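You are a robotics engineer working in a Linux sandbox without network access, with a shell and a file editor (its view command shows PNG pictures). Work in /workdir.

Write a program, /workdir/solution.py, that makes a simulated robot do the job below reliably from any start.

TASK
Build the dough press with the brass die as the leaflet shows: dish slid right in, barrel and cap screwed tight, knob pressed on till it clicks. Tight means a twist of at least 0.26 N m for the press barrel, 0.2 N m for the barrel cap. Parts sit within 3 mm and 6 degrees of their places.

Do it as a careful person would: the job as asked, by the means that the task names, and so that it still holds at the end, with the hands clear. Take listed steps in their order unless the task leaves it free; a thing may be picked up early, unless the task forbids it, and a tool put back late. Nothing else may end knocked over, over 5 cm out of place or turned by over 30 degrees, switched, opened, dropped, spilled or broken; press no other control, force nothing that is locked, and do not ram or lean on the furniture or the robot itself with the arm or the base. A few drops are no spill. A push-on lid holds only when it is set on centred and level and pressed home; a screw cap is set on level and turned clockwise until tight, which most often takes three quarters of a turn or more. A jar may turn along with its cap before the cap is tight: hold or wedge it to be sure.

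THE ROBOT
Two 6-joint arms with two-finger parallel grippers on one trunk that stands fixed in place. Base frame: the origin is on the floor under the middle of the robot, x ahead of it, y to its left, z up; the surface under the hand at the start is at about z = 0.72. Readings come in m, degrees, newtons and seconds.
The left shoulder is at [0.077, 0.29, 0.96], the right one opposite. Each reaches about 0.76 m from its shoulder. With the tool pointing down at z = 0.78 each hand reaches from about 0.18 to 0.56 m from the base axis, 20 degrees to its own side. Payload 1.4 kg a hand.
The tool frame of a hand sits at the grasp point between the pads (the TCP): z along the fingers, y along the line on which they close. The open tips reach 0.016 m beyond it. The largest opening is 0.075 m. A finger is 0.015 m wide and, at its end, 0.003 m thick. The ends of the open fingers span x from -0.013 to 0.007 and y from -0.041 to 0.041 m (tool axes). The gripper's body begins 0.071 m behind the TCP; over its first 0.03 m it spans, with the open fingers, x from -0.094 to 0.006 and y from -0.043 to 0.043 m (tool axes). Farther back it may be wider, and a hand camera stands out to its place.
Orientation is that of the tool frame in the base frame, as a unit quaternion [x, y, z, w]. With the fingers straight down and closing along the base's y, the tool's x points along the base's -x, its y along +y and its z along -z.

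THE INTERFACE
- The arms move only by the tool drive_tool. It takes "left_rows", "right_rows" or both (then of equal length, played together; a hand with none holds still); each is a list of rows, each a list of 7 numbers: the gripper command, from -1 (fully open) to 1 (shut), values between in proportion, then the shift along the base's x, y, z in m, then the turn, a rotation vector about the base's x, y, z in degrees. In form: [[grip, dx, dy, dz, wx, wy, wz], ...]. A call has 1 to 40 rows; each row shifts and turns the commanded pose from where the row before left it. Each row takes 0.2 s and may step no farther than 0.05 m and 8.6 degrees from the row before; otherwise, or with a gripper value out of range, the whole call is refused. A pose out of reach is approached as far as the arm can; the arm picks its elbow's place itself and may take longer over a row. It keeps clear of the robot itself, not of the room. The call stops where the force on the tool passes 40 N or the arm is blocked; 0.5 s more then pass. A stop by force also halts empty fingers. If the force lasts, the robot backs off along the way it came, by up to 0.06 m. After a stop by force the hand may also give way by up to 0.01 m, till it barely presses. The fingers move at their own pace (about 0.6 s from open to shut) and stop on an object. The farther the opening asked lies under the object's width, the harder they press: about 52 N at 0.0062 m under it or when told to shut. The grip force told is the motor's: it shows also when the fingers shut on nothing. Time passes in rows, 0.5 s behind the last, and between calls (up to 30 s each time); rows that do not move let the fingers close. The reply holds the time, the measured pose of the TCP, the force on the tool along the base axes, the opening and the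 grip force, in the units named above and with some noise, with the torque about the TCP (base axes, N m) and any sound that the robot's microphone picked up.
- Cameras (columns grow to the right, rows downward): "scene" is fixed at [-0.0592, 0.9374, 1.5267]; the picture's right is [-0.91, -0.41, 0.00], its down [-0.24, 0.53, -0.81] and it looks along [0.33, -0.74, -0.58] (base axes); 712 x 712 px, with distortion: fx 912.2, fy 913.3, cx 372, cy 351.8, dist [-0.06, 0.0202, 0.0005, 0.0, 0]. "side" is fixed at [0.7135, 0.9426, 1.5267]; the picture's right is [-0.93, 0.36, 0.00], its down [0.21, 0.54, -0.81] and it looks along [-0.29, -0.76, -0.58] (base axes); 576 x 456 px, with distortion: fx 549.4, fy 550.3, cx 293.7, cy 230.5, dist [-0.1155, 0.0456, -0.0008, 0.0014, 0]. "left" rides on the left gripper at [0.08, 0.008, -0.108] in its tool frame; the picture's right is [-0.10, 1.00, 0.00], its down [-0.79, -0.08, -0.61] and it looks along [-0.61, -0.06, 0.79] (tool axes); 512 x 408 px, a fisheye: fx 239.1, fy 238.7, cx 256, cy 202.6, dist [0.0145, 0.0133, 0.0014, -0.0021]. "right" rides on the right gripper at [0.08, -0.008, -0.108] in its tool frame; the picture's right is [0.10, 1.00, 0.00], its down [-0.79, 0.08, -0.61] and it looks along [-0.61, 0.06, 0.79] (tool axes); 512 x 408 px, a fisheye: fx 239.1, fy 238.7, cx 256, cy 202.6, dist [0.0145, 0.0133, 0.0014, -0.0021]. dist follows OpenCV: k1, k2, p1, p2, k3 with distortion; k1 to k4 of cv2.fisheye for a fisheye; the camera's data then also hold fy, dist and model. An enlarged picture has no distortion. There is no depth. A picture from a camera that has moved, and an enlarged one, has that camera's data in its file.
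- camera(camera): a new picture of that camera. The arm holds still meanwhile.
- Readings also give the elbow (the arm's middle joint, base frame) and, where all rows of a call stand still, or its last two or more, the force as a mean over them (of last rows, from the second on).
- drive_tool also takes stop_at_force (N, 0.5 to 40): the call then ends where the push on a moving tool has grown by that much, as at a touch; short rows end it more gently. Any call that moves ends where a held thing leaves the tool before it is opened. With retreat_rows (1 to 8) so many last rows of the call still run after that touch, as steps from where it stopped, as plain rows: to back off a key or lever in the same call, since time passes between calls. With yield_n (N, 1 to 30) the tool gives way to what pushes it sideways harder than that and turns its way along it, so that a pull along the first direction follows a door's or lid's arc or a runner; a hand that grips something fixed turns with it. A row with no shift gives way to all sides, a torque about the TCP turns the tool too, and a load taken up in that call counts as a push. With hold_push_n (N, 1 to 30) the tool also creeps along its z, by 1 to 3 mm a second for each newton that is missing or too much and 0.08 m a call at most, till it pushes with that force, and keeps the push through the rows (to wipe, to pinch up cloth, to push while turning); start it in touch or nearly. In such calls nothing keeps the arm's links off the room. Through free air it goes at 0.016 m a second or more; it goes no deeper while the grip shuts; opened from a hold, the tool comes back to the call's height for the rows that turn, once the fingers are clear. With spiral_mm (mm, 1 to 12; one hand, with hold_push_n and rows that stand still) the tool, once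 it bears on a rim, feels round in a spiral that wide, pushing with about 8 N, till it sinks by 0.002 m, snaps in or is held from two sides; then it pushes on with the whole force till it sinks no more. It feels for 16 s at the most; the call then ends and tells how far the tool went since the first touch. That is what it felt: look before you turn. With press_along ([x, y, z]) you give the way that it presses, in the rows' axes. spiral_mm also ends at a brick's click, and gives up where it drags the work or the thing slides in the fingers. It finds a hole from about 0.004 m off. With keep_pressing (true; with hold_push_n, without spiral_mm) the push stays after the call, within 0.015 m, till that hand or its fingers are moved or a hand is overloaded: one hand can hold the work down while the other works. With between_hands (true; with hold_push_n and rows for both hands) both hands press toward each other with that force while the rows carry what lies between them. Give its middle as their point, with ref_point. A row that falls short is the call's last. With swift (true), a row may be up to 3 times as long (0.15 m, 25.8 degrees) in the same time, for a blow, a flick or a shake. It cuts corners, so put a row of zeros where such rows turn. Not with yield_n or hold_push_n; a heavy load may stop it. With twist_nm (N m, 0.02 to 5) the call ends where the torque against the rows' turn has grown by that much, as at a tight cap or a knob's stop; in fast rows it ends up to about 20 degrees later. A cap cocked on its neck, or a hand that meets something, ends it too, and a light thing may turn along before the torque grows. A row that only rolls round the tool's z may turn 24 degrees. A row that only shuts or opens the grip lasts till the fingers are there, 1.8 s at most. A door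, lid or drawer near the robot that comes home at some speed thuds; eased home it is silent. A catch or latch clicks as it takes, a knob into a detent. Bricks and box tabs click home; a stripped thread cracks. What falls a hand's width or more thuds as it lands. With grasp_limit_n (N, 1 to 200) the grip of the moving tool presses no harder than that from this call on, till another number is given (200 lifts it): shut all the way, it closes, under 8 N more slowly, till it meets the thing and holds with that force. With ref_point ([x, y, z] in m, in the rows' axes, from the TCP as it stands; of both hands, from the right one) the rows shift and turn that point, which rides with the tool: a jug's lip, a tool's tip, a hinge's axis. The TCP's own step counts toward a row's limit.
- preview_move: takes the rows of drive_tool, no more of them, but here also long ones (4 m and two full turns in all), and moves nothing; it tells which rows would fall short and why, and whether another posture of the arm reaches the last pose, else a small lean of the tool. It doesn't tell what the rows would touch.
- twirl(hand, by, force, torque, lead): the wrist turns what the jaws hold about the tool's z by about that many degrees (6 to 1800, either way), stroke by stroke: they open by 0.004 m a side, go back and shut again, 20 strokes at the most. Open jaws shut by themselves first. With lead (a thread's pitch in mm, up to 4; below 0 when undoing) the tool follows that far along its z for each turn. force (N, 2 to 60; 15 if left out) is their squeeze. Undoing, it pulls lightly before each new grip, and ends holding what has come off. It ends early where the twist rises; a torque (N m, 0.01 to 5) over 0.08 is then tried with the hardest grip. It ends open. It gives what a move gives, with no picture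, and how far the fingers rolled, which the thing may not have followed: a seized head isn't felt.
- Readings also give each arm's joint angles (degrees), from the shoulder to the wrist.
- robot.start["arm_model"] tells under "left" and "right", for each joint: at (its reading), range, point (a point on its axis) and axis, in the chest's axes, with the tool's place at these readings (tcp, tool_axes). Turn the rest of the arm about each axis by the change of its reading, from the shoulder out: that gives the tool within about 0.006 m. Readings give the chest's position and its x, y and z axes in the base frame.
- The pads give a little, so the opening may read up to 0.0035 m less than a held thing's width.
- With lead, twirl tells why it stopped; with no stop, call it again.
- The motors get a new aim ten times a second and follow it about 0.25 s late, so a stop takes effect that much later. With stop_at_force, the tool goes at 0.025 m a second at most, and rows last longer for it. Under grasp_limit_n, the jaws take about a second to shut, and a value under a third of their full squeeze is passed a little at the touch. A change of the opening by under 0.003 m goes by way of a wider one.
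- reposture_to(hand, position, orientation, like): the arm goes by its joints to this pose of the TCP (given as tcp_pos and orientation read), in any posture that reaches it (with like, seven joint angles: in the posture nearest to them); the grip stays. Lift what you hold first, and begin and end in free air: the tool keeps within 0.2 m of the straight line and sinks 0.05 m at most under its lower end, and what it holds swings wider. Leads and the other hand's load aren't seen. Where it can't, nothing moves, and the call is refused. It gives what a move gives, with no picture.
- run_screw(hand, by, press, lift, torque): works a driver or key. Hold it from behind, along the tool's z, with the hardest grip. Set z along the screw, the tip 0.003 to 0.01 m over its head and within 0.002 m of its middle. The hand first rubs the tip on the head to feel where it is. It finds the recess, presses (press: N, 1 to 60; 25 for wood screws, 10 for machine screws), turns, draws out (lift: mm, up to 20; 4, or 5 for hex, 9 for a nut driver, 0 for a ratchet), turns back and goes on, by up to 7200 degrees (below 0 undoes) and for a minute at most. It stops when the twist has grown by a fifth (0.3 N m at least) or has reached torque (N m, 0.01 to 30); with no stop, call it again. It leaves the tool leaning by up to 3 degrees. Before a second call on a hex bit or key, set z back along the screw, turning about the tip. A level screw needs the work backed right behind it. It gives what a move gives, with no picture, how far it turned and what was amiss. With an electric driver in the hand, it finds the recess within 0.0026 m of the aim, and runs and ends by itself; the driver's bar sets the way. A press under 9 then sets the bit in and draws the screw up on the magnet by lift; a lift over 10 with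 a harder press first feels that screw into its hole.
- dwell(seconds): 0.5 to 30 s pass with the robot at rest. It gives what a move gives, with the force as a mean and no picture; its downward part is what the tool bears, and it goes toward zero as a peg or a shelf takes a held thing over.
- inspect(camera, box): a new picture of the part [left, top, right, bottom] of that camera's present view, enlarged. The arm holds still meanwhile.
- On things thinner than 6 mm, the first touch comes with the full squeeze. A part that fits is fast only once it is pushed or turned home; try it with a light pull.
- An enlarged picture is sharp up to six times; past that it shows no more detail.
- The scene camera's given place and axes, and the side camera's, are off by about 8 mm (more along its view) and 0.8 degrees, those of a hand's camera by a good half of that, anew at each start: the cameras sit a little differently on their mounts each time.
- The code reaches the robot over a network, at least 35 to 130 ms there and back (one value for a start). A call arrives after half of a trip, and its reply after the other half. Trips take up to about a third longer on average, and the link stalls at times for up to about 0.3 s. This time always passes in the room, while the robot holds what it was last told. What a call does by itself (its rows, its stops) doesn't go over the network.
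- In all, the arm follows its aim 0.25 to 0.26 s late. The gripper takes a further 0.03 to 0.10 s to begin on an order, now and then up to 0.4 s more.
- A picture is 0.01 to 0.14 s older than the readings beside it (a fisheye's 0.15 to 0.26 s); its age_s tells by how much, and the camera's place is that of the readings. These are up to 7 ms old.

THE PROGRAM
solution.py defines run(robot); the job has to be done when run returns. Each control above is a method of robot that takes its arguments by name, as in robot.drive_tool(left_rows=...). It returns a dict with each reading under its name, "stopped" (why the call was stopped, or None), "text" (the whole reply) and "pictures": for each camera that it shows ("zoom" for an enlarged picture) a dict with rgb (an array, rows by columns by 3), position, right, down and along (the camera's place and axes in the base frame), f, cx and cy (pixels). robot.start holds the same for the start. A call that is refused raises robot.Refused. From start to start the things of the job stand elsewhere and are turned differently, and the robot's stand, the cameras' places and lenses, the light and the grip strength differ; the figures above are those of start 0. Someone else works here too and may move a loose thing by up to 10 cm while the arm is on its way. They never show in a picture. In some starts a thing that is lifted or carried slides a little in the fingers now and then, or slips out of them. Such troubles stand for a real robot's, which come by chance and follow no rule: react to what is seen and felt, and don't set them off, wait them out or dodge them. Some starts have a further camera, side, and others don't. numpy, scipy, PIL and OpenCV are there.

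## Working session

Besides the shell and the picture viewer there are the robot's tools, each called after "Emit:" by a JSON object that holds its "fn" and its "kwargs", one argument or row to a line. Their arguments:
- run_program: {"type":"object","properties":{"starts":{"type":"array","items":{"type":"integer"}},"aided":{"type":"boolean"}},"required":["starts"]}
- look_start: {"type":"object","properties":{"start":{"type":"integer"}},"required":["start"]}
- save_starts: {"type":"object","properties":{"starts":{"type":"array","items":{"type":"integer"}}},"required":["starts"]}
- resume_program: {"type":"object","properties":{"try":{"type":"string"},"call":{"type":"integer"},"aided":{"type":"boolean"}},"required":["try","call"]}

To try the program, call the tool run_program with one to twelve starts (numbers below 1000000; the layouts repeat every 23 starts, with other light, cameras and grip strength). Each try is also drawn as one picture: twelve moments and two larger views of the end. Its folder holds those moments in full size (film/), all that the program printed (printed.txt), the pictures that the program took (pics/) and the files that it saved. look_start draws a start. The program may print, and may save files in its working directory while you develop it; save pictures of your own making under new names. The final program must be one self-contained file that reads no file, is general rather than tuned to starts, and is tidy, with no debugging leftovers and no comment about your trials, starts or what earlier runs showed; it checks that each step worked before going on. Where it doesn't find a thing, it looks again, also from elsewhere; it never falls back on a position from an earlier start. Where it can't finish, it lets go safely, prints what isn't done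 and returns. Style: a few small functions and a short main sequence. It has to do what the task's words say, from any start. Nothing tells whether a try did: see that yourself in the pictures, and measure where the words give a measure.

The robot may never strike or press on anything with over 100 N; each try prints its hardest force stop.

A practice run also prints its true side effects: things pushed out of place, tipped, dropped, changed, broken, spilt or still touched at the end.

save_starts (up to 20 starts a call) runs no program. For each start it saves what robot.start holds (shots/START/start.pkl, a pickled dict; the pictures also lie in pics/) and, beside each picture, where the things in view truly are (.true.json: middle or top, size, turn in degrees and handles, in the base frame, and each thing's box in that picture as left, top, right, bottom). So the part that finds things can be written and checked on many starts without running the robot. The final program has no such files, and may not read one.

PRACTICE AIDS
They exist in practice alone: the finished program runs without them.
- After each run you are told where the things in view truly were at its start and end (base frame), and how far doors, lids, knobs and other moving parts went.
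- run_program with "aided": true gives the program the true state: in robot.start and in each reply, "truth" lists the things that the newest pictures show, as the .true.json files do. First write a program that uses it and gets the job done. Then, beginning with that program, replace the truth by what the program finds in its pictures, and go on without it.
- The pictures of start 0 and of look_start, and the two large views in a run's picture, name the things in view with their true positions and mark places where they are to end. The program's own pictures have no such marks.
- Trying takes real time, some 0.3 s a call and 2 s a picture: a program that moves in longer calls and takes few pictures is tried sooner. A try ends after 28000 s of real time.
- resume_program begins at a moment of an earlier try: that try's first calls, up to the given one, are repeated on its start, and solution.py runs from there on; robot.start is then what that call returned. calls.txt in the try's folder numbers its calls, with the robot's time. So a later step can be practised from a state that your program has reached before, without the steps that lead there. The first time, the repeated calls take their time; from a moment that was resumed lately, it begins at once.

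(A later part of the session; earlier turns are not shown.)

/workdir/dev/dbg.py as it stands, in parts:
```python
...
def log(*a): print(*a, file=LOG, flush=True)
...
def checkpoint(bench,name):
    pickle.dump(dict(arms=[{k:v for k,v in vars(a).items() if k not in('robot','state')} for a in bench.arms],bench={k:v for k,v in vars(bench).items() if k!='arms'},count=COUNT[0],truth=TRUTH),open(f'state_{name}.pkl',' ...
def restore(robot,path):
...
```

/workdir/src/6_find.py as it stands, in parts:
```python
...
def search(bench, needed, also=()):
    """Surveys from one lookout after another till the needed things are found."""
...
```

Emit:
{"fn": "run_program", "kwargs": {
  "starts": [1,2,3,4,5,6,7,8],
  "aided": true
}}

```text
start 1: the program ran to its end; ended at 542 s after 378 calls; force stops 0; side effects: none; picture: runs/016_start1/film.png
truly, at the start (base frame, m): press stand middle [0.489, 0.026, 0.762], turned 85.0 degrees; catch dish middle [0.495, -0.3, 0.729], turned -77.0 degrees; stick die middle [0.432, 0.138, 0.726], turned -20.0 degrees; press gasket middle [0.508, 0.229, 0.734], turned -96.0 degrees; press plunger middle [0.42, -0.09, 0.787], turned -95.0 degrees; press barrel middle [0.527, 0.142, 0.774], turned -97.0 degrees; barrel cap middle [0.445, -0.176, 0.728], turned -77.0 degrees; palm knob middle [0.687, 0.228, 0.732], turned 150.0 degrees; noodle die middle [0.44, 0.295, 0.726], turned -90.0 degrees; blue tray left inner wall middle [0.52, -0.438, 0.721], turned to 0.0 degrees (shut 90.0, open 0.0); blue tray left front ear middle [0.431, -0.491, 0.721], turned to 0.0 degrees (shut 90.0, open 0.0); blue tray left wall top middle [0.52, -0.465, 0.721], turned to 0.0 degrees (shut 90.0, open 0.0); gasket rest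 middle [0.508, 0.229, 0.726], turned -96.0 degrees; blue tray left outer wall middle [0.52, -0.493, 0.721], turned to 0.0 degrees (shut 90.0, open 0.0); leaflet middle [0.755, -0.087, 0.853], turned -78.0 degrees
truly, at the end (base frame, m): press stand middle [0.478, 0.068, 0.762], turned 38.0 degrees; catch dish middle [0.504, -0.303, 0.729], turned -142.0 degrees; stick die middle [0.43, 0.162, 0.726], turned 8.0 degrees; press gasket middle [0.508, 0.229, 0.734], turned -96.0 degrees; press plunger middle [0.402, -0.095, 0.787], turned -104.0 degrees; press barrel middle [0.535, 0.152, 0.774], turned -94.0 degrees; barrel cap middle [0.445, -0.176, 0.728], turned -77.0 degrees; palm knob middle [0.687, 0.228, 0.732], turned 150.0 degrees; blue tray left inner wall middle [0.52, -0.438, 0.721], turned to 0.0 degrees (shut 90.0, open 0.0); blue tray left wall top middle [0.52, -0.465, 0.721], turned to 0.0 degrees (shut 90.0, open 0.0); blue tray left outer wall middle [0.52, -0.493, 0.721], turned to 0.0 degrees (shut 90.0, open 0.0); blue tray left front ear middle [0.431, -0.491, 0.721], turned to 0.0 degrees (shut 90.0, open 0.0); blue tray left back ear middle [0.609, -0.491, 0.721], turned to 0.0 degrees (shut 90.0, open 0.0); noodle die middle [0.44, 0.295, 0.726], turned -90.0 degrees; blue tray middle [0.52, -0.62, 0.721], turned -90.0 degrees; blue tray front wall middle [0.429, -0.62, 0.721], turned to 0.0 degrees (shut 90.0, open 0.0)
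truly, parts that move: blue tray left inner wall turns from 90 (shut) to 0 (open) degrees: 0 at the start, 0 to 0 on the way, 0 at the end; blue tray left front ear turns from 90 (shut) to 0 (open) degrees: 0 at the start, 0 to 0 on the way, 0 at the end; blue tray left wall top turns from 90 (shut) to 0 (open) degrees: 0 at the start, 0 to 0 on the way, 0 at the end; blue tray left outer wall turns from 90 (shut) to 0 (open) degrees: 0 at the start, 0 to 0 on the way, 0 at the end; blue tray front wall turns from 90 (shut) to 0 (open) degrees: 0 at the start, 0 to 0 on the way, 0 at the end; blue tray left back ear turns from 90 (shut) to 0 (open) degrees: 0 at the start, 0 to 0 on the way, 0 at the end; blue tray back wall turns from 90 (shut) to 0 (open) degrees: 0 at the start, 0 to 0 on the way, 0 at the end
Stopped: the dish does not go between the rails. Not fitted: dish, die, gasket, barrel, plunger, cap, knob.

start 2: the program ran to its end; ended at 480 s after 297 calls; force stops 0; side effects: dp plunger is still touched; picture: runs/016_start2/film.png
truly, at the start (base frame, m): press stand middle [0.421, 0.004, 0.762], turned -103.0 degrees; catch dish middle [0.415, -0.295, 0.729], turned -90.0 degrees; stick die middle [0.366, 0.129, 0.726], turned -14.0 degrees; press gasket middle [0.352, 0.224, 0.734], turned -79.0 degrees; press plunger middle [0.425, -0.168, 0.787], turned -36.0 degrees; press barrel middle [0.447, 0.144, 0.774], turned -151.0 degrees; barrel cap middle [0.33, -0.192, 0.728], turned 126.0 degrees; palm knob middle [0.493, 0.277, 0.732], turned -153.0 degrees; gasket rest middle [0.352, 0.224, 0.726], turned -79.0 degrees; leaflet middle [0.625, -0.079, 0.853], turned -90.0 degrees; noodle die middle [0.34, 0.295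, 0.726], turned -90.0 degrees; blue tray left inner wall middle [0.42, -0.438, 0.721], turned to 0.0 degrees (shut 90.0, open 0.0); blue tray left wall top middle [0.42, -0.465, 0.721], turned to 0.0 degrees (shut 90.0, open 0.0); egg middle [0.707, -0.153, 1.076], turned 17.0 degrees; side plate middle [0.715, -0.15, 1.06], turned 90.0 degrees; blue tray left front ear middle [0.331, -0.491, 0.721], turned to 0.0 degrees (shut 90.0, open 0.0)
truly, at the end (base frame, m): press stand middle [0.402, -0.075, 0.762], turned -73.0 degrees; catch dish middle [0.389, -0.08, 0.741], turned 107.0 degrees; stick die middle [0.407, -0.073, 0.808], turned -33.0 degrees; press gasket middle [0.407, -0.073, 0.807], turned -78.0 degrees; press plunger middle [0.423, -0.001, 1.003], turned -24.0 degrees; press barrel middle [0.407, -0.073, 0.85], turned 164.0 degrees; barrel cap middle [0.33, -0.192, 0.728], turned 126.0 degrees; palm knob middle [0.493, 0.277, 0.732], turned -153.0 degrees; blue tray left front ear middle [0.331, -0.491, 0.721], turned to 0.0 degrees (shut 90.0, open 0.0); blue tray left inner wall middle [0.42, -0.438, 0.721], turned to 0.0 degrees (shut 90.0, open 0.0); blue tray left wall top middle [0.42, -0.465, 0.721], turned to 0.0 degrees (shut 90.0, open 0.0); blue tray left outer wall middle [0.42, -0.493, 0.721], turned to 0.0 degrees (shut 90.0, open 0.0); leaflet middle [0.625, -0.079, 0.853], turned -90.0 degrees; egg middle [0.707, -0.153, 1.076], turned 17.0 degrees; side plate middle [0.715, -0.15, 1.06], turned 90.0 degrees; blue tray front wall middle [0.329, -0.62, 0.721], turned to 0.0 degrees (shut 90.0, open 0.0)
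truly, parts that move: blue tray left inner wall turns from 90 (shut) to 0 (open) degrees: 0 at the start, 0 to 0 on the way, 0 at the end; blue tray left wall top turns from 90 (shut) to 0 (open) degrees: 0 at the start, 0 to 0 on the way, 0 at the end; blue tray left front ear turns from 90 (shut) to 0 (open) degrees: 0 at the start, 0 to 0 on the way, 0 at the end; blue tray left outer wall turns from 90 (shut) to 0 (open) degrees: 0 at the start, 0 to 0 on the way, 0 at the end; blue tray front wall turns from 90 (shut) to 0 (open) degrees: 0 at the start, 0 to 0 on the way, 0 at the end; blue tray left back ear turns from 90 (shut) to 0 (open) degrees: 0 at the start, 0 to 0 on the way, 0 at the end
n self.built}}
                                      ~~~~~~~~~^^^^^^
  File "solution.py", line 569, in home
    return self.stand() @ frame(seat(name))
           ~~~~~~~~~~^^
  File "solution.py", line 559, in stand
    return self.places['stand']
           ~~~~~~~~~~~^^^^^^^^^
KeyError: 'stand'

start 3: the program ran to its end; ended at 454 s after 377 calls; force stops 0; side effects: none; picture: runs/016_start3/film.png
truly, at the start (base frame, m): press stand middle [0.457, 0.019, 0.762], turned 4.0 degrees; catch dish middle [0.376, -0.319, 0.729], turned -55.0 degrees; stick die middle [0.325, 0.117, 0.726], turned 149.0 degrees; press gasket middle [0.327, 0.21, 0.734], turned -56.0 degrees; press plunger middle [0.338, 0.024, 0.787], turned 117.0 degrees; press barrel middle [0.491, 0.17, 0.774], turned 72.0 degrees; barrel cap middle [0.395, -0.128, 0.728], turned 7.0 degrees; palm knob middle [0.448, 0.277, 0.732], turned 71.0 degrees; gasket rest middle [0.327, 0.21, 0.726], turned -56.0 degrees; noodle die middle [0.34, 0.295, 0.726], turned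 -90.0 degrees; leaflet middle [0.671, -0.061, 0.853], turned -84.0 degrees; blue tray left inner wall middle [0.42, -0.438, 0.721], turned to 0.0 degrees (shut 90.0, open 0.0); egg middle [0.707, -0.153, 1.076], turned 17.0 degrees; side plate middle [0.715, -0.15, 1.06], turned 90.0 degrees; blue tray left wall top middle [0.42, -0.465, 0.721], turned to 0.0 degrees (shut 90.0, open 0.0); trivet middle [0.73, 0.22, 1.059], turned 90.0 degrees
truly, at the end (base frame, m): press stand middle [0.457, 0.019, 0.762], turned 4.0 degrees; catch dish middle [0.458, 0.005, 0.741], turned 4.0 degrees; stick die middle [0.456, 0.024, 0.808], turned 152.0 degrees; press gasket middle [0.457, 0.024, 0.807], turned -78.0 degrees; press plunger middle [0.338, 0.024, 0.787], turned 117.0 degrees; press barrel middle [0.446, 0.2, 0.747], turned 56.0 degrees; barrel cap middle [0.395, -0.128, 0.728], turned 7.0 degrees; palm knob middle [0.448, 0.277, 0.732], turned 71.0 degrees; noodle die middle [0.34, 0.295, 0.726], turned -90.0 degrees; blue tray left front ear middle [0.331, -0.491, 0.721], turned to 0.0 degrees (shut 90.0, open 0.0); gasket rest middle [0.325, 0.211, 0.726], turned -68.0 degrees; blue tray left inner wall middle [0.42, -0.438, 0.721], turned to 0.0 degrees (shut 90.0, open 0.0); blue tray left wall top middle [0.42, -0.465, 0.721], turned to 0.0 degrees (shut 90.0, open 0.0); blue tray left outer wall middle [0.42, -0.493, 0.721], turned to 0.0 degrees (shut 90.0, open 0.0); blue tray left back ear middle [0.509, -0.491, 0.721], turned to 0.0 degrees (shut 90.0, open 0.0); blue tray front wall middle [0.329, -0.62, 0.721], turned to 0.0 degrees (shut 90.0, open 0.0)
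truly, parts that move: blue tray left inner wall turns from 90 (shut) to 0 (open) degrees: 0 at the start, 0 to 0 on the way, 0 at the end; blue tray left wall top turns from 90 (shut) to 0 (open) degrees: 0 at the start, 0 to 0 on the way, 0 at the end; blue tray left front ear turns from 90 (shut) to 0 (open) degrees: 0 at the start, 0 to 0 on the way, 0 at the end; blue tray left outer wall turns from 90 (shut) to 0 (open) degrees: 0 at the start, 0 to 0 on the way, 0 at the end; blue tray front wall turns from 90 (shut) to 0 (open) degrees: 0 at the start, 0 to 0 on the way, 0 at the end; blue tray left back ear turns from 90 (shut) to 0 (open) degrees: 0 at the start, 0 to 0 on the way, 0 at the end
Stopped: the barrel cannot be found. Not fitted: barrel, plunger, cap, knob.

start 4: the program ran to its end; ended at 572 s after 427 calls; force stops 0; side effects: none; picture: runs/016_start4/film.png
truly, at the start (base frame, m): press stand middle [0.56, -0.03, 0.762], turned -90.0 degrees; catch dish middle [0.578, -0.276, 0.729], turned 124.0 degrees; stick die middle [0.475, 0.088, 0.726], turned -36.0 degrees; press gasket middle [0.564, 0.192, 0.734], turned -84.0 degrees; press plunger middle [0.465, -0.36, 0.787], turned -109.0 degrees; press barrel middle [0.633, 0.093, 0.774], turned -59.0 degrees; barrel cap middle [0.469, -0.158, 0.728], turned -71.0 degrees; palm knob middle [0.556, 0.289, 0.732], turned -92.0 degrees; noodle die middle [0.49, 0.245, 0.726], turned -90.0 degrees; gasket rest middle [0.564, 0.192, 0.726], turned -84.0 degrees
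truly, at the end (base frame, m): press stand middle [0.56, -0.03, 0.762], turned -90.0 degrees; catch dish middle [0.546, -0.03, 0.741], turned -89.0 degrees; stick die middle [0.49, 0.098, 0.726], turned -114.0 degrees; press gasket middle [0.564, 0.192, 0.734], turned -84.0 degrees; press plunger middle [0.465, -0.36, 0.787], turned -109.0 degrees; press barrel middle [0.633, 0.093, 0.774], turned -59.0 degrees; barrel cap middle [0.469, -0.158, 0.728], turned -71.0 degrees; palm knob middle [0.556, 0.289, 0.732], turned -92.0 degrees; gasket rest middle [0.564, 0.192, 0.726], turned -84.0 degrees; noodle die middle [0.49, 0.245, 0.726], turned -90.0 degrees; leaflet middle [0.815, -0.078, 0.853], turned -86.0 degrees
truly, parts that move: blue tray left front ear turns from 90 (shut) to 0 (open) degrees: 0 at the start, 0 to 0 on the way, 0 at the end; blue tray left inner wall turns from 90 (shut) to 0 (open) degrees: 0 at the start, 0 to 0 on the way, 0 at the end; blue tray left wall top turns from 90 (shut) to 0 (open) degrees: 0 at the start, 0 to 0 on the way, 0 at the end; blue tray left outer wall turns from 90 (shut) to 0 (open) degrees: 0 at the start, 0 to 0 on the way, 0 at the end; blue tray front wall turns from 90 (shut) to 0 (open) degrees: 0 at the start, 0 to 0 on the way, 0 at the end; blue tray left back ear turns from 90 (shut) to 0 (open) degrees: 0 at the start, 0 to 0 on the way, 0 at the end
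Stopped: the die does not sit in the fingers as it should. Not fitted: die, gasket, barrel, plunger, cap, knob.

start 5: the program ran to its end; ended at 1185 s after 788 calls; force stops 0; side effects: none; picture: runs/016_start5/film.png
truly, at the start (base frame, m): press stand middle [0.489, -0.097, 0.762], turned -91.0 degrees; catch dish middle [0.484, -0.36, 0.729], turned -60.0 degrees; stick die middle [0.405, 0.02, 0.726], turned -66.0 degrees; press gasket middle [0.385, 0.12, 0.734], turned -123.0 degrees; press plunger middle [0.516, -0.246, 0.787], turned 171.0 degrees; press barrel middle [0.512, 0.037, 0.774], turned 46.0 degrees; barrel cap middle [0.43, -0.217, 0.728], turned -60.0 degrees; palm knob middle [0.529, 0.213, 0.732], turned 111.0 degrees; noodle die middle [0.39, 0.195, 0.726], turned -90.0 degrees; gasket rest middle [0.385, 0.12, 0.726], turned -123.0 degrees; blue tray left inner wall middle [0.47, -0.538, 0.721], turned to 0.0 degrees (shut 90.0, open 0.0); leaflet middle [0.727, -0.125, 0.853], turned -86.0 degrees; egg middle [0.757, -0.253, 1.076], turned 17.0 degrees; side plate middle [0.765, -0.25, 1.06], turned 90.0 degrees
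truly, at the end (base frame, m): press stand middle [0.489, -0.097, 0.762], turned -91.0 degrees; catch dish middle [0.475, -0.097, 0.741], turned 89.0 degrees; stick die middle [0.493, -0.098, 0.808], turned -69.0 degrees; press gasket middle [0.494, -0.098, 0.807], turned -151.0 degrees; press plunger middle [0.535, -0.247, 0.787], turned -91.0 degrees; press barrel middle [0.494, -0.098, 0.85], turned 26.0 degrees; barrel cap middle [0.43, -0.217, 0.728], turned -60.0 degrees; palm knob middle [0.529, 0.213, 0.732], turned 111.0 degrees; leaflet middle [0.727, -0.125, 0.853], turned -86.0 degrees; side plate middle [0.765, -0.25, 1.06], turned 90.0 degrees; egg middle [0.757, -0.253, 1.076], turned 17.0 degrees; noodle die middle [0.39, 0.195, 0.726], turned -90.0 degrees; blue tray left inner wall middle [0.47, -0.538, 0.721], turned to 0.0 degrees (shut 90.0, open 0.0); blue tray left wall top middle [0.47, -0.565, 0.721], turned to 0.0 degrees (shut 90.0, open 0.0); gasket rest middle [0.381, 0.115, 0.726], turned -126.0 degrees; blue tray left outer wall middle [0.47, -0.593, 0.721], turned to 0.0 degrees (shut 90.0, open 0.0)
truly, parts that move: blue tray left inner wall turns from 90 (shut) to 0 (open) degrees: 0 at the start, 0 to 0 on the way, 0 at the end; blue tray left front ear turns from 90 (shut) to 0 (open) degrees: 0 at the start, 0 to 0 on the way, 0 at the end; blue tray left wall top turns from 90 (shut) to 0 (open) degrees: 0 at the start, 0 to 0 on the way, 0 at the end; blue tray left outer wall turns from 90 (shut) to 0 (open) degrees: 0 at the start, 0 to 0 on the way, 0 at the end; blue tray left back ear turns from 90 (shut) to 0 (open) degrees: 0 at the start, 0 to 0 on the way, 0 at the end; blue tray front wall turns from 90 (shut) to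 0 (open) degrees: 0 at the start, 0 to 0 on the way, 0 at the end
Stopped: the plunger does not sit in the fingers as it should. Not fitted: plunger, cap, knob.

start 6: the program ran to its end; ended at 1053 s after 713 calls; force stops 1, the hardest at 40 N; side effects: dp cap is still touched; picture: runs/016_start6/film.png
truly, at the start (base frame, m): press stand middle [0.43, 0.005, 0.762], turned 18.0 degrees; catch dish middle [0.504, -0.294, 0.729], turned -6.0 degrees; stick die middle [0.385, 0.152, 0.726], turned -158.0 degrees; press gasket middle [0.455, 0.241, 0.734], turned -90.0 degrees; press plunger middle [0.522, -0.152, 0.787], turned 52.0 degrees; press barrel middle [0.53, 0.155, 0.774], turned 38.0 degrees; barrel cap middle [0.404, -0.188, 0.728], turned -93.0 degrees; palm knob middle [0.685, 0.246, 0.732], turned 47.0 degrees; noodle die middle [0.39, 0.295, 0.726], turned -90.0 degrees; blue tray left inner wall middle [0.47, -0.438, 0.721], turned to 0.0 degrees (shut 90.0, open 0.0); gasket rest middle [0.455, 0.241, 0.726], turned -90.0 degrees; blue tray left wall top middle [0.47, -0.465, 0.721], turned to 0.0 degrees (shut 90.0, open 0.0); blue tray left front ear middle [0.381, -0.491, 0.721], turned to 0.0 degrees (shut 90.0, open 0.0); leaflet middle [0.708, -0.069, 0.853], turned -93.0 degrees; blue tray left outer wall middle [0.47, -0.493, 0.721], turned to 0.0 degrees (shut 90.0, open 0.0); egg middle [0.757, -0.153, 1.076], turned 17.0 degrees
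truly, at the end (base frame, m): press stand middle [0.272, 0.013, 0.737], turned -15.0 degrees; catch dish middle [0.282, -0.002, 0.718], turned -15.0 degrees; stick die middle [0.244, 0.018, 0.773], turned 154.0 degrees; press gasket middle [0.245, 0.018, 0.773], turned -161.0 degrees; press plunger middle [0.198, 0.018, 0.83], turned 52.0 degrees; press barrel middle [0.218, 0.018, 0.806], turned -80.0 degrees; barrel cap middle [0.185, 0.018, 0.847], turned -111.0 degrees; palm knob middle [0.685, 0.246, 0.732], turned 47.0 degrees; noodle die middle [0.39, 0.295, 0.726], turned -90.0 degrees; blue tray left front ear middle [0.381, -0.491, 0.721], turned to 0.0 degrees (shut 90.0, open 0.0); gasket rest middle [0.455, 0.241, 0.726], turned -90.0 degrees; blue tray left inner wall middle [0.47, -0.438, 0.721], turned to 0.0 degrees (shut 90.0, open 0.0); blue tray left wall top middle [0.47, -0.465, 0.721], turned to 0.0 degrees (shut 90.0, open 0.0); blue tray left outer wall middle [0.47, -0.493, 0.721], turned to 0.0 degrees (shut 90.0, open 0.0); blue tray front wall middle [0.379, -0.62, 0.721], turned to 0.0 degrees (shut 90.0, open 0.0); blue tray left back ear middle [0.559, -0.491, 0.721], turned to 0.0 degrees (shut 90.0, open 0.0)
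truly, parts that move: blue tray left inner wall turns from 90 (shut) to 0 (open) degrees: 0 at the start, 0 to 0 on the way, 0 at the end; blue tray left wall top turns from 90 (shut) to 0 (open) degrees: 0 at the start, 0 to 0 on the way, 0 at the end; blue tray left front ear turns from 90 (shut) to 0 (open) degrees: 0 at the start, 0 to 0 on the way, 0 at the end; blue tray left outer wall turns from 90 (shut) to 0 (open) degrees: 0 at the start, 0 to 0 on the way, 0 at the end; blue tray front wall turns from 90 (shut) to 0 (open) degrees: 0 at the start, 0 to 0 on the way, 0 at the end; blue tray left back ear turns from 90 (shut) to 0 (open) degrees: 0 at the start, 0 to 0 on the way, 0 at the end; blue tray back wall turns from 90 (shut) to 0 (open) degrees: 0 at the start, 0 to 0 on the way, 0 at the end
Stopped: the cap cannot be found. Not fitted: cap, knob.

start 7: the program ran to its end; ended at 881 s after 555 calls; force stops 0; side effects: none; picture: runs/016_start7/film.png
truly, at the start (base frame, m): press stand middle [0.46, -0.03, 0.762], turned -90.0 degrees; catch dish middle [0.453, -0.332, 0.729], turned -18.0 degrees; stick die middle [0.382, 0.084, 0.726], turned -154.0 degrees; press gasket middle [0.417, 0.167, 0.734], turned -94.0 degrees; press plunger middle [0.477, -0.175, 0.787], turned 45.0 degrees; press barrel middle [0.458, 0.089, 0.774], turned 102.0 degrees; barrel cap middle [0.374, -0.175, 0.728], turned 31.0 degrees; palm knob middle [0.564, 0.195, 0.732], turned 109.0 degrees; noodle die middle [0.39, 0.245, 0.726], turned -90.0 degrees; gasket rest middle [0.417, 0.167, 0.726], turned -94.0 degrees; blue tray left inner wall middle [0.47, -0.488, 0.721], turned to 0.0 degrees (shut 90.0, open 0.0); leaflet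 middle [0.727, -0.093, 0.853], turned -104.0 degrees; blue tray left wall top middle [0.47, -0.515, 0.721], turned to 0.0 degrees (shut 90.0, open 0.0); blue tray left front ear middle [0.381, -0.541, 0.721], turned to 0.0 degrees (shut 90.0, open 0.0); egg middle [0.757, -0.203, 1.076], turned 17.0 degrees; side plate middle [0.765, -0.2, 1.06], turned 90.0 degrees
truly, at the end (base frame, m): press stand middle [0.46, -0.03, 0.762], turned -90.0 degrees; catch dish middle [0.446, -0.03, 0.741], turned 90.0 degrees; stick die middle [0.465, -0.03, 0.808], turned 171.0 degrees; press gasket middle [0.465, -0.03, 0.807], turned -83.0 degrees; press plunger middle [0.465, -0.03, 0.881], turned 62.0 degrees; press barrel middle [0.465, -0.03, 0.85], turned 78.0 degrees; barrel cap middle [0.465, -0.03, 0.902], turned 24.0 degrees; palm knob middle [0.564, 0.195, 0.732], turned 109.0 degrees; noodle die middle [0.39, 0.245, 0.726], turned -90.0 degrees; gasket rest middle [0.416, 0.169, 0.726], turned -99.0 degrees; leaflet middle [0.727, -0.093, 0.853], turned -104.0 degrees; side plate middle [0.765, -0.2, 1.06], turned 90.0 degrees; egg middle [0.757, -0.203, 1.076], turned 17.0 degrees; trivet middle [0.78, 0.17, 1.059], turned 90.0 degrees
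truly, parts that move: blue tray left inner wall turns from 90 (shut) to 0 (open) degrees: 0 at the start, 0 to 0 on the way, 0 at the end; blue tray left wall top turns from 90 (shut) to 0 (open) degrees: 0 at the start, 0 to 0 on the way, 0 at the end; blue tray left front ear turns from 90 (shut) to 0 (open) degrees: 0 at the start, 0 to 0 on the way, 0 at the end; blue tray left outer wall turns from 90 (shut) to 0 (open) degrees: 0 at the start, 0 to 0 on the way, 0 at the end; blue tray front wall turns from 90 (shut) to 0 (open) degrees: 0 at the start, 0 to 0 on the way, 0 at the end; blue tray left back ear turns from 90 (shut) to 0 (open) degrees: 0 at the start, 0 to 0 on the way, 0 at the end
Stopped: the cap does not sit in its place. Not fitted: cap, knob.

start 8: the program ran to its end; ended at 898 s after 581 calls; force stops 0; side effects: none; picture: runs/016_start8/film.png
truly, at the start (base frame, m): press stand middle [0.486, 0.083, 0.762], turned -89.0 degrees; catch dish middle [0.479, -0.241, 0.729], turned -127.0 degrees; stick die middle [0.444, 0.239, 0.726], turned -174.0 degrees; press gasket middle [0.429, 0.307, 0.734], turned -100.0 degrees; press plunger middle [0.515, -0.053, 0.787], turned 18.0 degrees; press barrel middle [0.521, 0.233, 0.774], turned 54.0 degrees; barrel cap middle [0.427, -0.071, 0.728], turned -91.0 degrees; palm knob middle [0.619, 0.305, 0.732], turned 61.0 degrees; gasket rest middle [0.429, 0.307, 0.726], turned -100.0 degrees; blue tray left front ear middle [0.431, -0.391, 0.721], turned to 0.0 degrees (shut 90.0, open 0.0); blue tray left inner wall middle [0.52, -0.338, 0.721], turned to 0.0 degrees (shut 90.0, open 0.0); noodle die middle [0.44, 0.395, 0.726], turned -90.0 degrees; blue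 tray left wall top middle [0.52, -0.365, 0.721], turned to 0.0 degrees (shut 90.0, open 0.0); blue tray left outer wall middle [0.52, -0.393, 0.721], turned to 0.0 degrees (shut 90.0, open 0.0)
truly, at the end (base frame, m): press stand middle [0.486, 0.084, 0.762], turned -89.0 degrees; catch dish middle [0.472, 0.084, 0.741], turned -90.0 degrees; stick die middle [0.491, 0.084, 0.808], turned 169.0 degrees; press gasket middle [0.491, 0.084, 0.807], turned -118.0 degrees; press plunger middle [0.491, 0.085, 0.881], turned 39.0 degrees; press barrel middle [0.491, 0.084, 0.85], turned 18.0 degrees; barrel cap middle [0.491, 0.084, 0.902], turned -76.0 degrees; palm knob middle [0.619, 0.305, 0.732], turned 61.0 degrees; blue tray left front ear middle [0.431, -0.391, 0.721], turned to 0.0 degrees (shut 90.0, open 0.0); leaflet middle [0.744, 0.02, 0.853], turned -91.0 degrees; gasket rest middle [0.429, 0.307, 0.726], turned -100.0 degrees; blue tray front wall middle [0.429, -0.52, 0.721], turned to 0.0 degrees (shut 90.0, open 0.0); blue tray left outer wall middle [0.52, -0.393, 0.721], turned to 0.0 degrees (shut 90.0, open 0.0); blue tray left wall top middle [0.52, -0.365, 0.721], turned to 0.0 degrees (shut 90.0, open 0.0); blue tray left inner wall middle [0.52, -0.338, 0.721], turned to 0.0 degrees (shut 90.0, open 0.0); blue tray middle [0.52, -0.52, 0.721], turned -90.0 degrees
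truly, parts that move: blue tray left front ear turns from 90 (shut) to 0 (open) degrees: 0 at the start, 0 to 0 on the way, 0 at the end; blue tray left inner wall turns from 90 (shut) to 0 (open) degrees: 0 at the start, 0 to 0 on the way, 0 at the end; blue tray left wall top turns from 90 (shut) to 0 (open) degrees: 0 at the start, 0 to 0 on the way, 0 at the end; blue tray left outer wall turns from 90 (shut) to 0 (open) degrees: 0 at the start, 0 to 0 on the way, 0 at the end; blue tray front wall turns from 90 (shut) to 0 (open) degrees: 0 at the start, 0 to 0 on the way, 0 at the end; blue tray right front ear turns from 90 (shut) to 0 (open) degrees: 0 at the start, 0 to 0 on the way, 0 at the end; blue tray left back ear turns from 90 (shut) to 0 (open) degrees: 0 at the start, 0 to 0 on the way, 0 at the end
Stopped: the cap does not sit in its place. Not fitted: cap, knob.
```

```bash
cd /workdir; for k in 1 2 3 4 5 6 7 8; do echo "-- $k"; grep -E "TROUBLE|MOVED|CHECKPOINT|heard|^found" runs/016_start$k/log.txt | sed -e 's/^#\([0-9]*\).*heard/#\1 heard/; s/CHECKPOINT /✓/; s/TROUBLE the /!/; s/ does not / not /; s/   MOVED/M/; s/, /,/g; s/0\.\([0-9]\)/.\1/g; s/ call /@/; s/  */ /g' | cut -c1-130 | tr '\n' ';' | cut -c1-1150; echo; done
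```

```text
-- 1
found die[-3 0] gas[3 2] bar[-2 -1] plu[-2 -2] cap[-4 0] kno[ 0 -1] noo[-3 -1] lea[-29 125 2] dis[ 2 -3 -179];✓prep@49;!dish not go between the rails;M stand [.489,.026,.762] 85.0 @ 151 -> [.489,.028,.762] 83.0 tilt 0 @ 152;M stand [.489,.028,.762] 83.0 @ 152 -> [.489,.075,.762] 51.0 tilt 0 @ 153;M die [.432,.138,.726] -2.0 @ 152 -> [.43,.162,.726] 8.0 tilt 0 @ 153;M barrel [.527,.142,.774] -97.0 @ 152 -> [.535,.152,.774] -94.0 tilt 0 @ 153;!dish not sit in the fingers as it should;M stand [.489,.075,.762] 51.0 @ 156 -> [.478,.068,.762] 38.0 tilt 0 @ 157;M dish [.501,-.299,.729] -97.0 @ 175 -> [.49,-.3,.729] -95.0 tilt 0 @ 176;!press is not where it was;M plunger [.42,-.09,.787] -95.0 @ 194 -> [.402,-.095,.787] -104.0 tilt 0 @ 195;!dish not go between the rails;!dish not go between the rails;

-- 2
found die[-1 1] bar[-1 1] plu[1 0] cap[-1 2] kno[0 3] lea[1 0 0] gas[0 3] dis[ 4 -3 -180];✓prep@55;✓dish@93;✓dieon@124;✓die@127;✓gasketon@155;✓gasket@158;✓barrelon@188;✓barrel@259;M stand [.421,.004,.762] -103.0 @ 259 -> [.404,-.078,.777] -71.0 tilt 18 @ 260;M dish [.407,.007,.741] 77.0 @ 259 -> [.389,-.076,.757] 109.0 tilt 18 @ 260;M die [.426,.003,.808] -64.0 @ 259 -> [.414,-.09,.82] -3.0 tilt 18 @ 260;M gasket [.426,.003,.807] -109.0 @ 259 -> [.414,-.089,.819] -77.0 tilt 18 @ 260;M barrel [.426,.003,.85] 134.0 @ 259 -> [.418,-.102,.861] 168.0 tilt 18 @ 260;!left hand did not get to its goal;M stand [.404,-.078,.777] -71.0 @ 261 -> [.408,-.093,.784] -68.0 tilt 28 @ 262;M dish [.389,-.076,.757] 109.0 @ 261 -> [.391,-.089,.765] 113.0 tilt 28 @ 262;M die [.414,-.09,.82] -3.0 @ 261 -> [.42,-.111,.824] -25.0 tilt 28 @ 262;M gasket [.414,-.089,.819] -77.0 @ 261 -> [.42,-.11,.823] -74.0 tilt 28 @ 262;M barrel [.418,-.102,.861] 168.0 @ 261 -> [.428,-.129,.861] 172.0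 tilt 28 @ 262;!plunger is not where it was;M stand [.408,-.093,.784] -68.0 @ 264 -> [.402,-.075,.762] -73.0 tilt 0 @ 265;M dish [.391,-.089,.764] 113.0 @ 264 -> [.389,-.08,.74

-- 3
found die[-2 1] bar[0 1] plu[-1 0] cap[-3 3] kno[0 1] gas[1 0] dis[ -2 -2 -180] lea[-5 -2 0];✓prep@53;✓dish@92;✓dieon@125;✓die@128;✓gasketon@165;✓gasket@168;!barrel not sit in the fingers as it should;!barrel is not where it was;!barrel cannot be found;!barrel cannot be found;!barrel cannot be found;

-- 4
found dis[-4 5 0] die[0 1] gas[1 2] res[ 1 2 180] bar[1 1] cap[-3 4] noo[-1 2] kno[2 3] plu[ 1 -3];✓prep@49;!dish not go between the rails;✓dish@167;!die not go into its place;!die not sit in the fingers as it should;!die not sit in the fingers as it should;!die not sit in the fingers as it should;!die not sit in the fingers as it should;

-- 5
found die[-5 2] bar[-3 2] plu[-2 1] cap[-4 3] kno[-3 3] gas[-1 -1] dis[ 3 0 -180];✓prep@56;!dish not sit in the fingers as it should;!dish is not where it was;✓dish@168;✓dieon@197;✓die@200;M die [.493,-.098,.808] -72.0 @ 319 -> [.493,-.098,.809] -72.0 tilt 4 @ 320;!gasket not go into its place;M gasket [.389,.118,.734] -124.0 @ 339 -> [.387,.115,.734] -13.0 tilt 0 @ 340;M rest [.386,.12,.726] -128.0 @ 339 -> [.384,.117,.726] -134.0 tilt 0 @ 340;M rest [.384,.117,.726] -134.0 @ 354 -> [.382,.119,.726] -131.0 tilt 0 @ 355;M die [.493,-.098,.808] -69.0 @ 456 -> [.493,-.098,.809] -69.0 tilt 4 @ 457;M die [.493,-.098,.809] -69.0 @ 457 -> [.493,-.098,.808] -69.0 tilt 0 @ 458;!gasket not go into its place;M rest [.382,.119,.727] -131.0 @ 472 -> [.382,.119,.729] -131.0 tilt 9 @ 473;M rest [.382,.119,.729] -131.0 @ 473 -> [.381,.118,.726] -131.0 tilt 0 @ 474;✓gasketon@511;✓gasket@514;✓barrelon@548;✓barrel@619;!plunger not sit in the fingers as it should;!plunger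 not sit in the fingers as it should;!plunger is not between the fingers;!plunger not sit in the fingers as it should;!plunger not sit in the fingers as it should;!plunger not sit in 

-- 6
found die[-2 1] gas[0 3] res[ 0 3 -178] bar[0 2] plu[ 1 -1] cap[0 2] kno[3 3] lea[2 1 0] noo[-5 4] dis[ 3 -3 -179];✓prep@51;!dish not sit in the fingers as it should;✓dish@122;✓dieon@151;✓die@154;✓gasketon@183;✓gasket@186;✓barrelon@231;✓barrel@304;✓plungeron@364;✓plunger@367;✓capon@427;M stand [.428,.005,.762] 16.0 @ 503 -> [.427,.005,.762] 14.0 tilt 0 @ 504;M stand [.427,.005,.762] 14.0 @ 504 -> [.426,.005,.762] 12.0 tilt 0 @ 505;M stand [.426,.005,.762] 12.0 @ 505 -> [.424,.005,.762] 1.0 tilt 0 @ 506;M stand [.424,.005,.762] 1.0 @ 506 -> [.423,.005,.762] 8.0 tilt 0 @ 507;M stand [.423,.005,.762] 8.0 @ 507 -> [.421,.005,.762] 6.0 tilt 0 @ 508;M stand [.421,.005,.762] 6.0 @ 508 -> [.419,.005,.762] 3.0 tilt 0 @ 509;M dish [.423,-.009,.741] 5.0 @ 508 -> [.42,-.009,.741] 2.0 tilt 0 @ 509;M stand [.419,.005,.762] 3.0 @ 509 -> [.418,.006,.762] 1.0 tilt 0 @ 510;M stand [.418,.006,.762] 1.0 @ 510 -> [.417,.006,.762] -1.0 tilt 0 @ 511;!cap not sit in its place;M stand [.417,.006,.763] -1.0 @ 530 -> [.41,.009,.782] -22.0 tilt 2 @ 531;M dish [.416,-.008,.741] -2.0 @ 530 -> [.405,-.005,.761] -22.0 tilt 2 @ 531;M die [.417,.011,.808] 17.0 @ 530

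-- 7
found die[-2 0] bar[-1 0] plu[-1 -1] cap[-3 2] kno[1 1] lea[ 28 116 0] gas[1 2] dis[ 0 -1 0];✓prep@56;✓dish@86;✓dieon@119;✓die@122;✓gasketon@158;✓gasket@161;✓barrelon@210;✓barrel@285;✓plungeron@343;✓plunger@346;✓capon@397;!cap not sit in its place;!cap not sit in its place;!cap not sit in its place;!cap not sit in its place;!cap not sit in its place;

-- 8
found dis[ 1 -9 179] die[-1 -1] bar[ 1 -1] plu[-1 -2] cap[-3 0] gas[-1 2] res[ -1 2 -179] noo[-3 1] kno[1 2];✓prep@49;✓dish@87;✓dieon@115;✓die@118;✓gasketon@149;✓gasket@152;✓barrelon@191;✓barrel@263;!plunger not sit in the fingers as it should;✓plungeron@350;✓plunger@353;✓capon@416;!cap not sit in its place;!cap not sit in its place;!cap not sit in its place;!cap not sit in its place;!cap not sit in its place;
```

```bash
cd /workdir && cat > dev/sq.py <<'E'
import sys,re
# sq.py run [from-text[@n] [max lines]] [-v]
a=sys.argv[1:]; verbose='-v' in a; a=[x for x in a if x!='-v']
out=[]
for l in open(f'/workdir/runs/{a[0]}/log.txt'):
    l=l.rstrip()
    m=re.match(r'\s+TRUE (\w+) \[(.*?)\] yaw (\S+) tilt (\S+) \[(.*?)\]',l)
    if m: out[-1]+=f" |{m[1][:3]} {[round(float(x)*1e3) for x in m[2].split(',')]} y{float(m[3]):.0f} t{m[4]}".replace(', ',','); continue
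    if l.startswith('#'):
        if not verbose and not re.search('STOP|heard|push|spiral|reach',l): continue
        l=re.sub(r'\.\d(?=[,\]] ?[-\dF])','',l,3).replace(', ',',').replace("'",'').replace(',press_along: [0,0,-1]','').replace('the commanded pose is now the measured one','').replace('stopped in ','')[:190]
        l=re.sub(r'^(#\d+) \S+',r'\1',l)
    l=re.sub(r'(?<=\S) +',' ',l).replace('[ ','[').replace(' ]',']').replace(' fit ',' ').replace(' share ',' ').replace('np.float64',''); l=re.sub(r' at \[.*?\]','',l).strip()
    l=re.sub(r'(\d)\.(?=[ \]])',r'\1',l); l=re.sub(r'-0(?=[ \]])','0',l); l=re.sub(r'(\.\d\d)\d+',r'\1',l)
    if l.startswith('height'):
        if verbose: out[-1]+=' h'+l[7:].replace(' lateral ','')
    elif l.startswith(('cost','->','worst','LOWERED')) and out: out[-1]+='; '+l.replace('LOWERED ','L')
    elif l.startswith('MOVED') and not verbose: pass
    else: out.append(l)
i=0
if len(a)>1:
    for key in a[1].split('>'):
        i=next((k for k,l in enumerate(out) if k>i and key in l),i)
print('\n'.join(out[i:i+(int(a[2]) if len(a)>2 else 60)]))
E
python3 dev/sq.py 016_start7 "take dish" 75 | grep -v "^== let_go\|CHECKP" | cut -c1-200
```

```text
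== take dish
pic 38 dish 0.69 moved [0.7 0.2 0.9 -0.1 0.3 -0.5] err [9.7 -1.3 0.9]
pic 39 dish 0.69 moved [1 1.5 -1 0 0.3 0.6] err [10.8 0.3 -0.1]
== slide_dish (0, -0.09, 0.02)
pic 40 dish 0.70 moved [0.2 -0.5 0.4 -0.1 0.2 -0.2] err [-0.2 -2.5 2.4]
pic 40 press 0.68 moved [0.5 0.9 1 0.2 0.4 0.2]
pic 41 dish 0.60 moved [-0.2 0.2 0 0 -0.2 -0.2] err [-0.4 -1.7 1.4]
pic 41 press 0.75 moved [0.5 -0.5 0.9 0.2 0.3 -0.1]; L-1.1 |sta [460,-30,762] y-90 t0 |dis [446,-29,741] y90 t0
== check_home dish
pic 42 dish 0.55 moved [-1.8 -0.6 -0.1 -0.3 -0.3 0] err [-0.3 -1.1 -0.1] |sta [460,-30,762] y-90 t0 |dis [446,-30,741] y90 t0
== plan_round die; cost die 2.8; -> ['left', 'lean 25 yaw -3', (-34.88)]
== take die
pic 43 die 0.90 moved [-1.9 0.3 0.5 0.1 -0.1 0] err [-8.4 -2.5 -1.4]
pic 44 die 0.95 moved [0.7 1.1 0.9 0 -0.1 0] err [-7.7 -1.5 -0.5]
== put_on
pic 45 die 0.97 moved [0.4 0.1 0.5 -0.1 -0.2 0] err [-2.2 0 -0.9]
pic 45 press 0.83 moved [-2.1 -0.7 -1.4 -0.1 -0.1 -0.2]
pic 46 die 0.92 moved [0 0 0 0.1 0 0] err [0.1 0.7 1.2]
pic 46 press 0.93 moved [0.5 0.4 1 -0.2 -0.3 0.4]; L82.8 |sta [460,-30,762] y-90 t0 |die [465,-30,809] y172 t0 |die [465,-30,809] y172 t0
== check_home die
pic 48 die 0.84 moved [-0.3 0.7 0.3 -0.1 -0.1 0] err [-0.3 0.7 0.3] |sta [460,-30,762] y-90 t0 |die [465,-30,808] y172 t0
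== plan_round gasket; cost gasket 1.6; -> ['left', 'lean 20 yaw -49', (10.85)]
== take gasket
pic 49 gasket 0.86 moved [-4.8 -2.5 10.6 0.1 0.1 0] err [-9.2 -2.3 -2.9]
pic 50 gasket 0.92 moved [0.3 1.5 0.9 0.2 0.1 0] err [-8.9 -0.8 -2]
== put_on
pic 51 gasket 0.91 moved [-0.3 1.6 -0.5 -0.1 0.6 0] err [-1 -0.4 -0.9]
pic 51 press 0.80 moved [-0.5 -0.6 -1.2 0 0 -0.3]
pic 52 gasket 0.90 moved [-0.1 0.1 0.2 0 0 0] err [1.6 1.6 1.4]
pic 52 press 0.92 moved [1.5 2 1 0 -0.2 0.5]; L85.4 |sta [460,-30,762] y-90 t0 |gas [465,-29,810] y-85 t0 |gas [465,-29,810] y-85 t0
== check_home gasket
pic 54 gasket 0.91 moved [0.1 0.6 -0.7 -0.1 0 0] err [0.1 -0.4 -0.7] |sta [460,-30,762] y-90 t0 |gas [465,-29,807] y-85 t0
== plan_round barrel; cost barrel 0.5; -> ['left', 'lean 20 yaw -27', (-11.05)]
== take barrel
pic 55 barrel 0.82 moved [-1.1 1.8 -0.7 0.2 0.3 0] err [-6.4 0 -2]
pic 56 barrel 0.85 moved [-1 -1.6 0.7 0.2 0.4 0] err [-7.5 -1.6 -1.3]
== put_on
pic 57 barrel 0.94 moved [0.3 -0.8 0 0.1 0.2 0] err [-0.8 -2.3 -0.5]
pic 57 press 0.70 moved [-0.7 -2 -0.9 -0.2 0.1 -0.5]
pic 58 barrel 0.94 moved [-0.1 0.1 0.2 0 0 0] err [-0.1 0.8 1.1]
pic 58 press 0.76 moved [0 0.1 0.9 -0.2 -0.2 -0.7]; L88.2; L87.8; L81.6 |sta [460,-30,762] y-90 t0 |bar [465,-30,856] y91 t0 |bar [465,-30,856] y91 t0
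== screw barrel
== plan_strokes barrel; cost barrel 2.6; -> [20, (11.82), (-88.17)]
#276 l n23 {twist_nm: 0.25} p [457,-39,861] F [0.6,-1.2,1.8] T [0.22,0.0,-0.01] gap 45.9 53.7 STOP row 10 (left hand): the torque grew by the amount asked; row 10 (left hand): the tor |sta [460,-30,76
== check_home barrel
pic 60 barrel 0.88 moved [0.4 1.3 0.2 0 0.4 0] err [0.4 1.3 0.2] |sta [460,-30,762] y-90 t0 |bar [465,-30,850] y83 t0
== plan_round plunger; cost plunger 1.4; -> ['right', 'lean 35 yaw 18', (16.86)]
== take plunger
pic 61 plunger 0.91 moved [2.1 3.2 -0.1 0.1 -0.2 0] err [5.3 2.6 -1.3]
pic 62 plunger 0.91 moved [0.5 -0.4 0.9 0.1 -0.1 0] err [5.8 2.2 -0.4]
== put_on
pic 63 plunger 0.74 moved [-0.3 -1.3 0.1 -0.3 -0.2 0] err [-0.7 -0.8 0.7]
pic 63 press 0.47 moved [-0.8 0.9 -2.4 -0.9 -0.2 2.2]
pic 64 plunger 0.87 moved [-0.2 0 0.3 0 0 0] err [-0.9 -1.5 4.3]
pic 64 press 0.92 moved [-0.1 -0.3 2.2 0.2 0.2 -1.3]; L177.1; L95.1 |sta [460,-30,762] y-90 t0 |plu [465,-29,882] y62 t0 |plu [465,-29,882] y62 t0
== check_home plunger
pic 66 plunger 0.80 moved [0.1 0.3 -0.8 -0.2 0.4 0] err [0.1 -0.7 -0.8] |sta [460,-30,762] y-90 t0 |plu [465,-29,881] y62 t0
== plan_round cap; cost cap 1.1; -> ['right', 'lean 25 yaw 23', (11.64)]
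== take cap
pic 67 cap 0.95 moved [2.5 -3.1 1.1 0 0 0] err [5.1 -4.1 0.1]
pic 68 cap 0.74 moved [-0.1 1.5 0.2 0.2 -0.3 0] err [5 -2.5 0.3]/workdir/dev/sq.py:11: DeprecationWarning: 'count' is passed as positional argument
  l=re.sub(r'\.\d(?=[,\]] ?[-\dF])','',l,3).replace(', ',',').replace("'",'').replace(',press_along: [0,0,-1]','').replace('the commanded pose is now the measured one','').replace('stopped in ','')[:190]
```

```bash
cd /workdir && sed -i "s/'',l,3)/'',l,count=3)/" dev/sq.py && python3 dev/sq.py 016_start7 "take cap>put_on" 24 | grep -v "^== let_go\|CHECKP" | cut -c1-150; python3 dev/sq.py 016_start6 "screw cap>STOP" 32 -v | cut -c1-130
```

```text
== put_on
pic 69 cap 0.86 moved [-0.5 0.2 0.5 0.6 -0.3 0] err [-0.9 -2.1 3]
pic 69 press 0.64 moved [-0.3 -1.2 -0.5 0.1 -0.2 0.1]
pic 70 cap 0.83 moved [0.2 0 -0.2 -0.2 0 0] err [-0.7 -0.5 3.1]
pic 70 press 0.61 moved [0.6 0.3 0.3 0.3 -0.1 -0.2]; L235.6; L182.0 |sta [460,-30,762] y-90 t0 |cap [465,-30,908] y44 t0 |cap [465,-30,908] y44 t0
== screw cap
== plan_strokes cap; cost cap 2.5; -> [20, (84.63), (-15.36)]
#464 r n23 {twist_nm: 0.25} p [462,-37,907] F [0.5,0.1,0.1] T [0.0,0.05,-0.08] gap 54.4 53.6 STOP row 10 (right hand): the torque grew by the amount a
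== check_home cap
pic 72 cap 0.95 moved [-1.8 -0.4 2.6 0.1 0.1 0] err [-1.8 -0.4 3.1]
TROUBLE the cap does not sit in its place
== clear_hands
== search_press cap
pic 73 cap 0.93 moved [-2.8 -1.6 -4.9 0.1 0.2 0] err [-2.8 -1.6 2.1]
== plan_round cap; cost cap 2.2; -> ['right', 'lean 25 yaw 113', (9.96)]
== take cap
pic 74 cap 0.95 moved [2.1 -1.2 0.2 0 0 0] err [-0.7 -2.7 2.3]
pic 75 cap 0.94 moved [0.6 1.1 0.5 0.3 -0.3 0] err [-0.2 -1.7 2.8]
== screw cap
== plan_strokes cap; cost cap 2.5; -> [20, (84.63), (-15.36)]
#488 r n11 {twist_nm: 0.25} p [460,-37,909] F [0.5,-1.1,0.7] T [0.05,-0.04,-0.2] gap 54.1 54.0 STOP row 2 (right hand): the torque grew by the amount 
#491 r n23 {twist_nm: 0.25} p [429,11,913] F [-0.8,-0.2,0.5] T [0.01,-0.02,-0.19] gap 53.9 54.3 STOP row 9 (right hand): the torqu
#492 r n3 p [429,11,913] F [0.1,1.1,0.0] T [-0.05,-0.1,0.18] gap 53.9 54.3
#493 r n3 p [429,11,913] F [1.0,0.3,0.8] T [-0.02,-0.15,0.25] gap 53.9 54.6
#494 r n3 p [429,11,913] F [0.8,0.3,0.3] T [-0.03,-0.13,0.27] gap 53.9 55.0
#495 r n3 p [429,11,913] F [-2.9,-3.0,-0.8] T [-0.01,0.04,0.36] gap 53.9 54.1
#496 r n3 p [428,11,913] F [3.5,1.6,0.4] T [-0.02,0.0,0.37] gap 53.9 53.7
#497 r n3 p [428,11,913] F [-1.0,-1.0,0.3] T [0.04,-0.04,0.28] gap 53.9 54.5
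#498 r n3 p [428,11,913] F [0.7,-0.7,0.1] T [0.04,0.0,0.48] gap 53.9 54.7
#499 r n3 p [428,11,913] F [0.7,-1.3,0.1] T [0.03,0.08,0.67] gap 53.9 53.8 |sta [430,5,762] y18 t0 |cap [428,10,902] y-89 t0
STRIP TEST
#500 r n3 p [427,10,913] F [0.3,-1.6,-0.2] T [0.08,0.08,0.81] gap 53.8 53.6
#501 r n3 p [427,10,913] F [0.3,-1.1,1.0] T [0.04,0.09,0.94] gap 53.8 53.6
#502 r n3 p [426,11,913] F [0.6,-2.3,0.5] T [0.11,0.17,1.06] gap 53.8 53.9
#503 r n3 p [426,10,913] F [-0.6,-3.4,0.2] T [0.17,0.09,1.04] gap 53.8 53.7
MOVED stand [0.42, 0.00, 0.76] 16.0 @ 503 -> [0.42, 0.00, 0.76] 14.0 tilt 0 @ 504
#504 r n3 p [425,10,913] F [0.4,-3.3,-1.3] T [0.19,0.08,1.07] gap 53.8 53.8
MOVED stand [0.42, 0.00, 0.76] 14.0 @ 504 -> [0.42, 0.00, 0.76] 12.0 tilt 0 @ 505
#505 r n3 p [424,9,913] F [0.4,-1.7,0.6] T [0.0,0.01,1.02] gap 53.8 53.5
MOVED stand [0.42, 0.00, 0.76] 12.0 @ 505 -> [0.42, 0.00, 0.76] 10.0 tilt 0 @ 506
#506 r n3 p [423,10,913] F [-1.0,-1.3,0.8] T [0.01,0.11,1.02] gap 53.8 54.0
MOVED stand [0.42, 0.00, 0.76] 10.0 @ 506 -> [0.42, 0.00, 0.76] 8.0 tilt 0 @ 507
#507 r n3 p [421,10,913] F [-1.1,-2.7,-0.3] T [0.11,0.05,1.05] gap 53.8 53.7
MOVED stand [0.42, 0.00, 0.76] 8.0 @ 507 -> [0.42, 0.00, 0.76] 6.0 tilt 0 @ 508
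#508 r n3 p [420,10,913] F [-0.8,-2.4,0.0] T [0.15,0.05,1.09] gap 53.8 53.8
MOVED stand [0.42, 0.00, 0.76] 6.0 @ 508 -> [0.41, 0.00, 0.76] 3.0 tilt 0 @ 509
MOVED dish [0.42, -0.00, 0.74] 5.0 @ 508 -> [0.42, -0.00, 0.74] 2.0 tilt 0 @ 509
#509 r n3 p [418,11,913] F [2.5,0.6,0.8] T [0.19,0.06,1.07] gap 53.8 53.7
MOVED stand [0.41, 0.00, 0.76] 3.0 @ 509 -> [0.41, 0.00, 0.76] 1.0 tilt 0 @ 510
#510 r n3 p [417,10,913] F [-1.5,-1.9,-0.4] T [0.03,0.11,1.02] gap 53.8 54.2
MOVED stand [0.41, 0.00, 0.76] 1.0 @ 510 -> [0.41, 0.00, 0.76] -1.0 tilt 0 @ 511
#511 r n3 p [416,11,913] F [-0.7,-3.1,0.6] T [0.28,0.09,1.07] gap 53.9 53.9 |cap [417,11,902] y-112 t0 |sta [417,6,762] y-1 t0 |ba
== let_go
```

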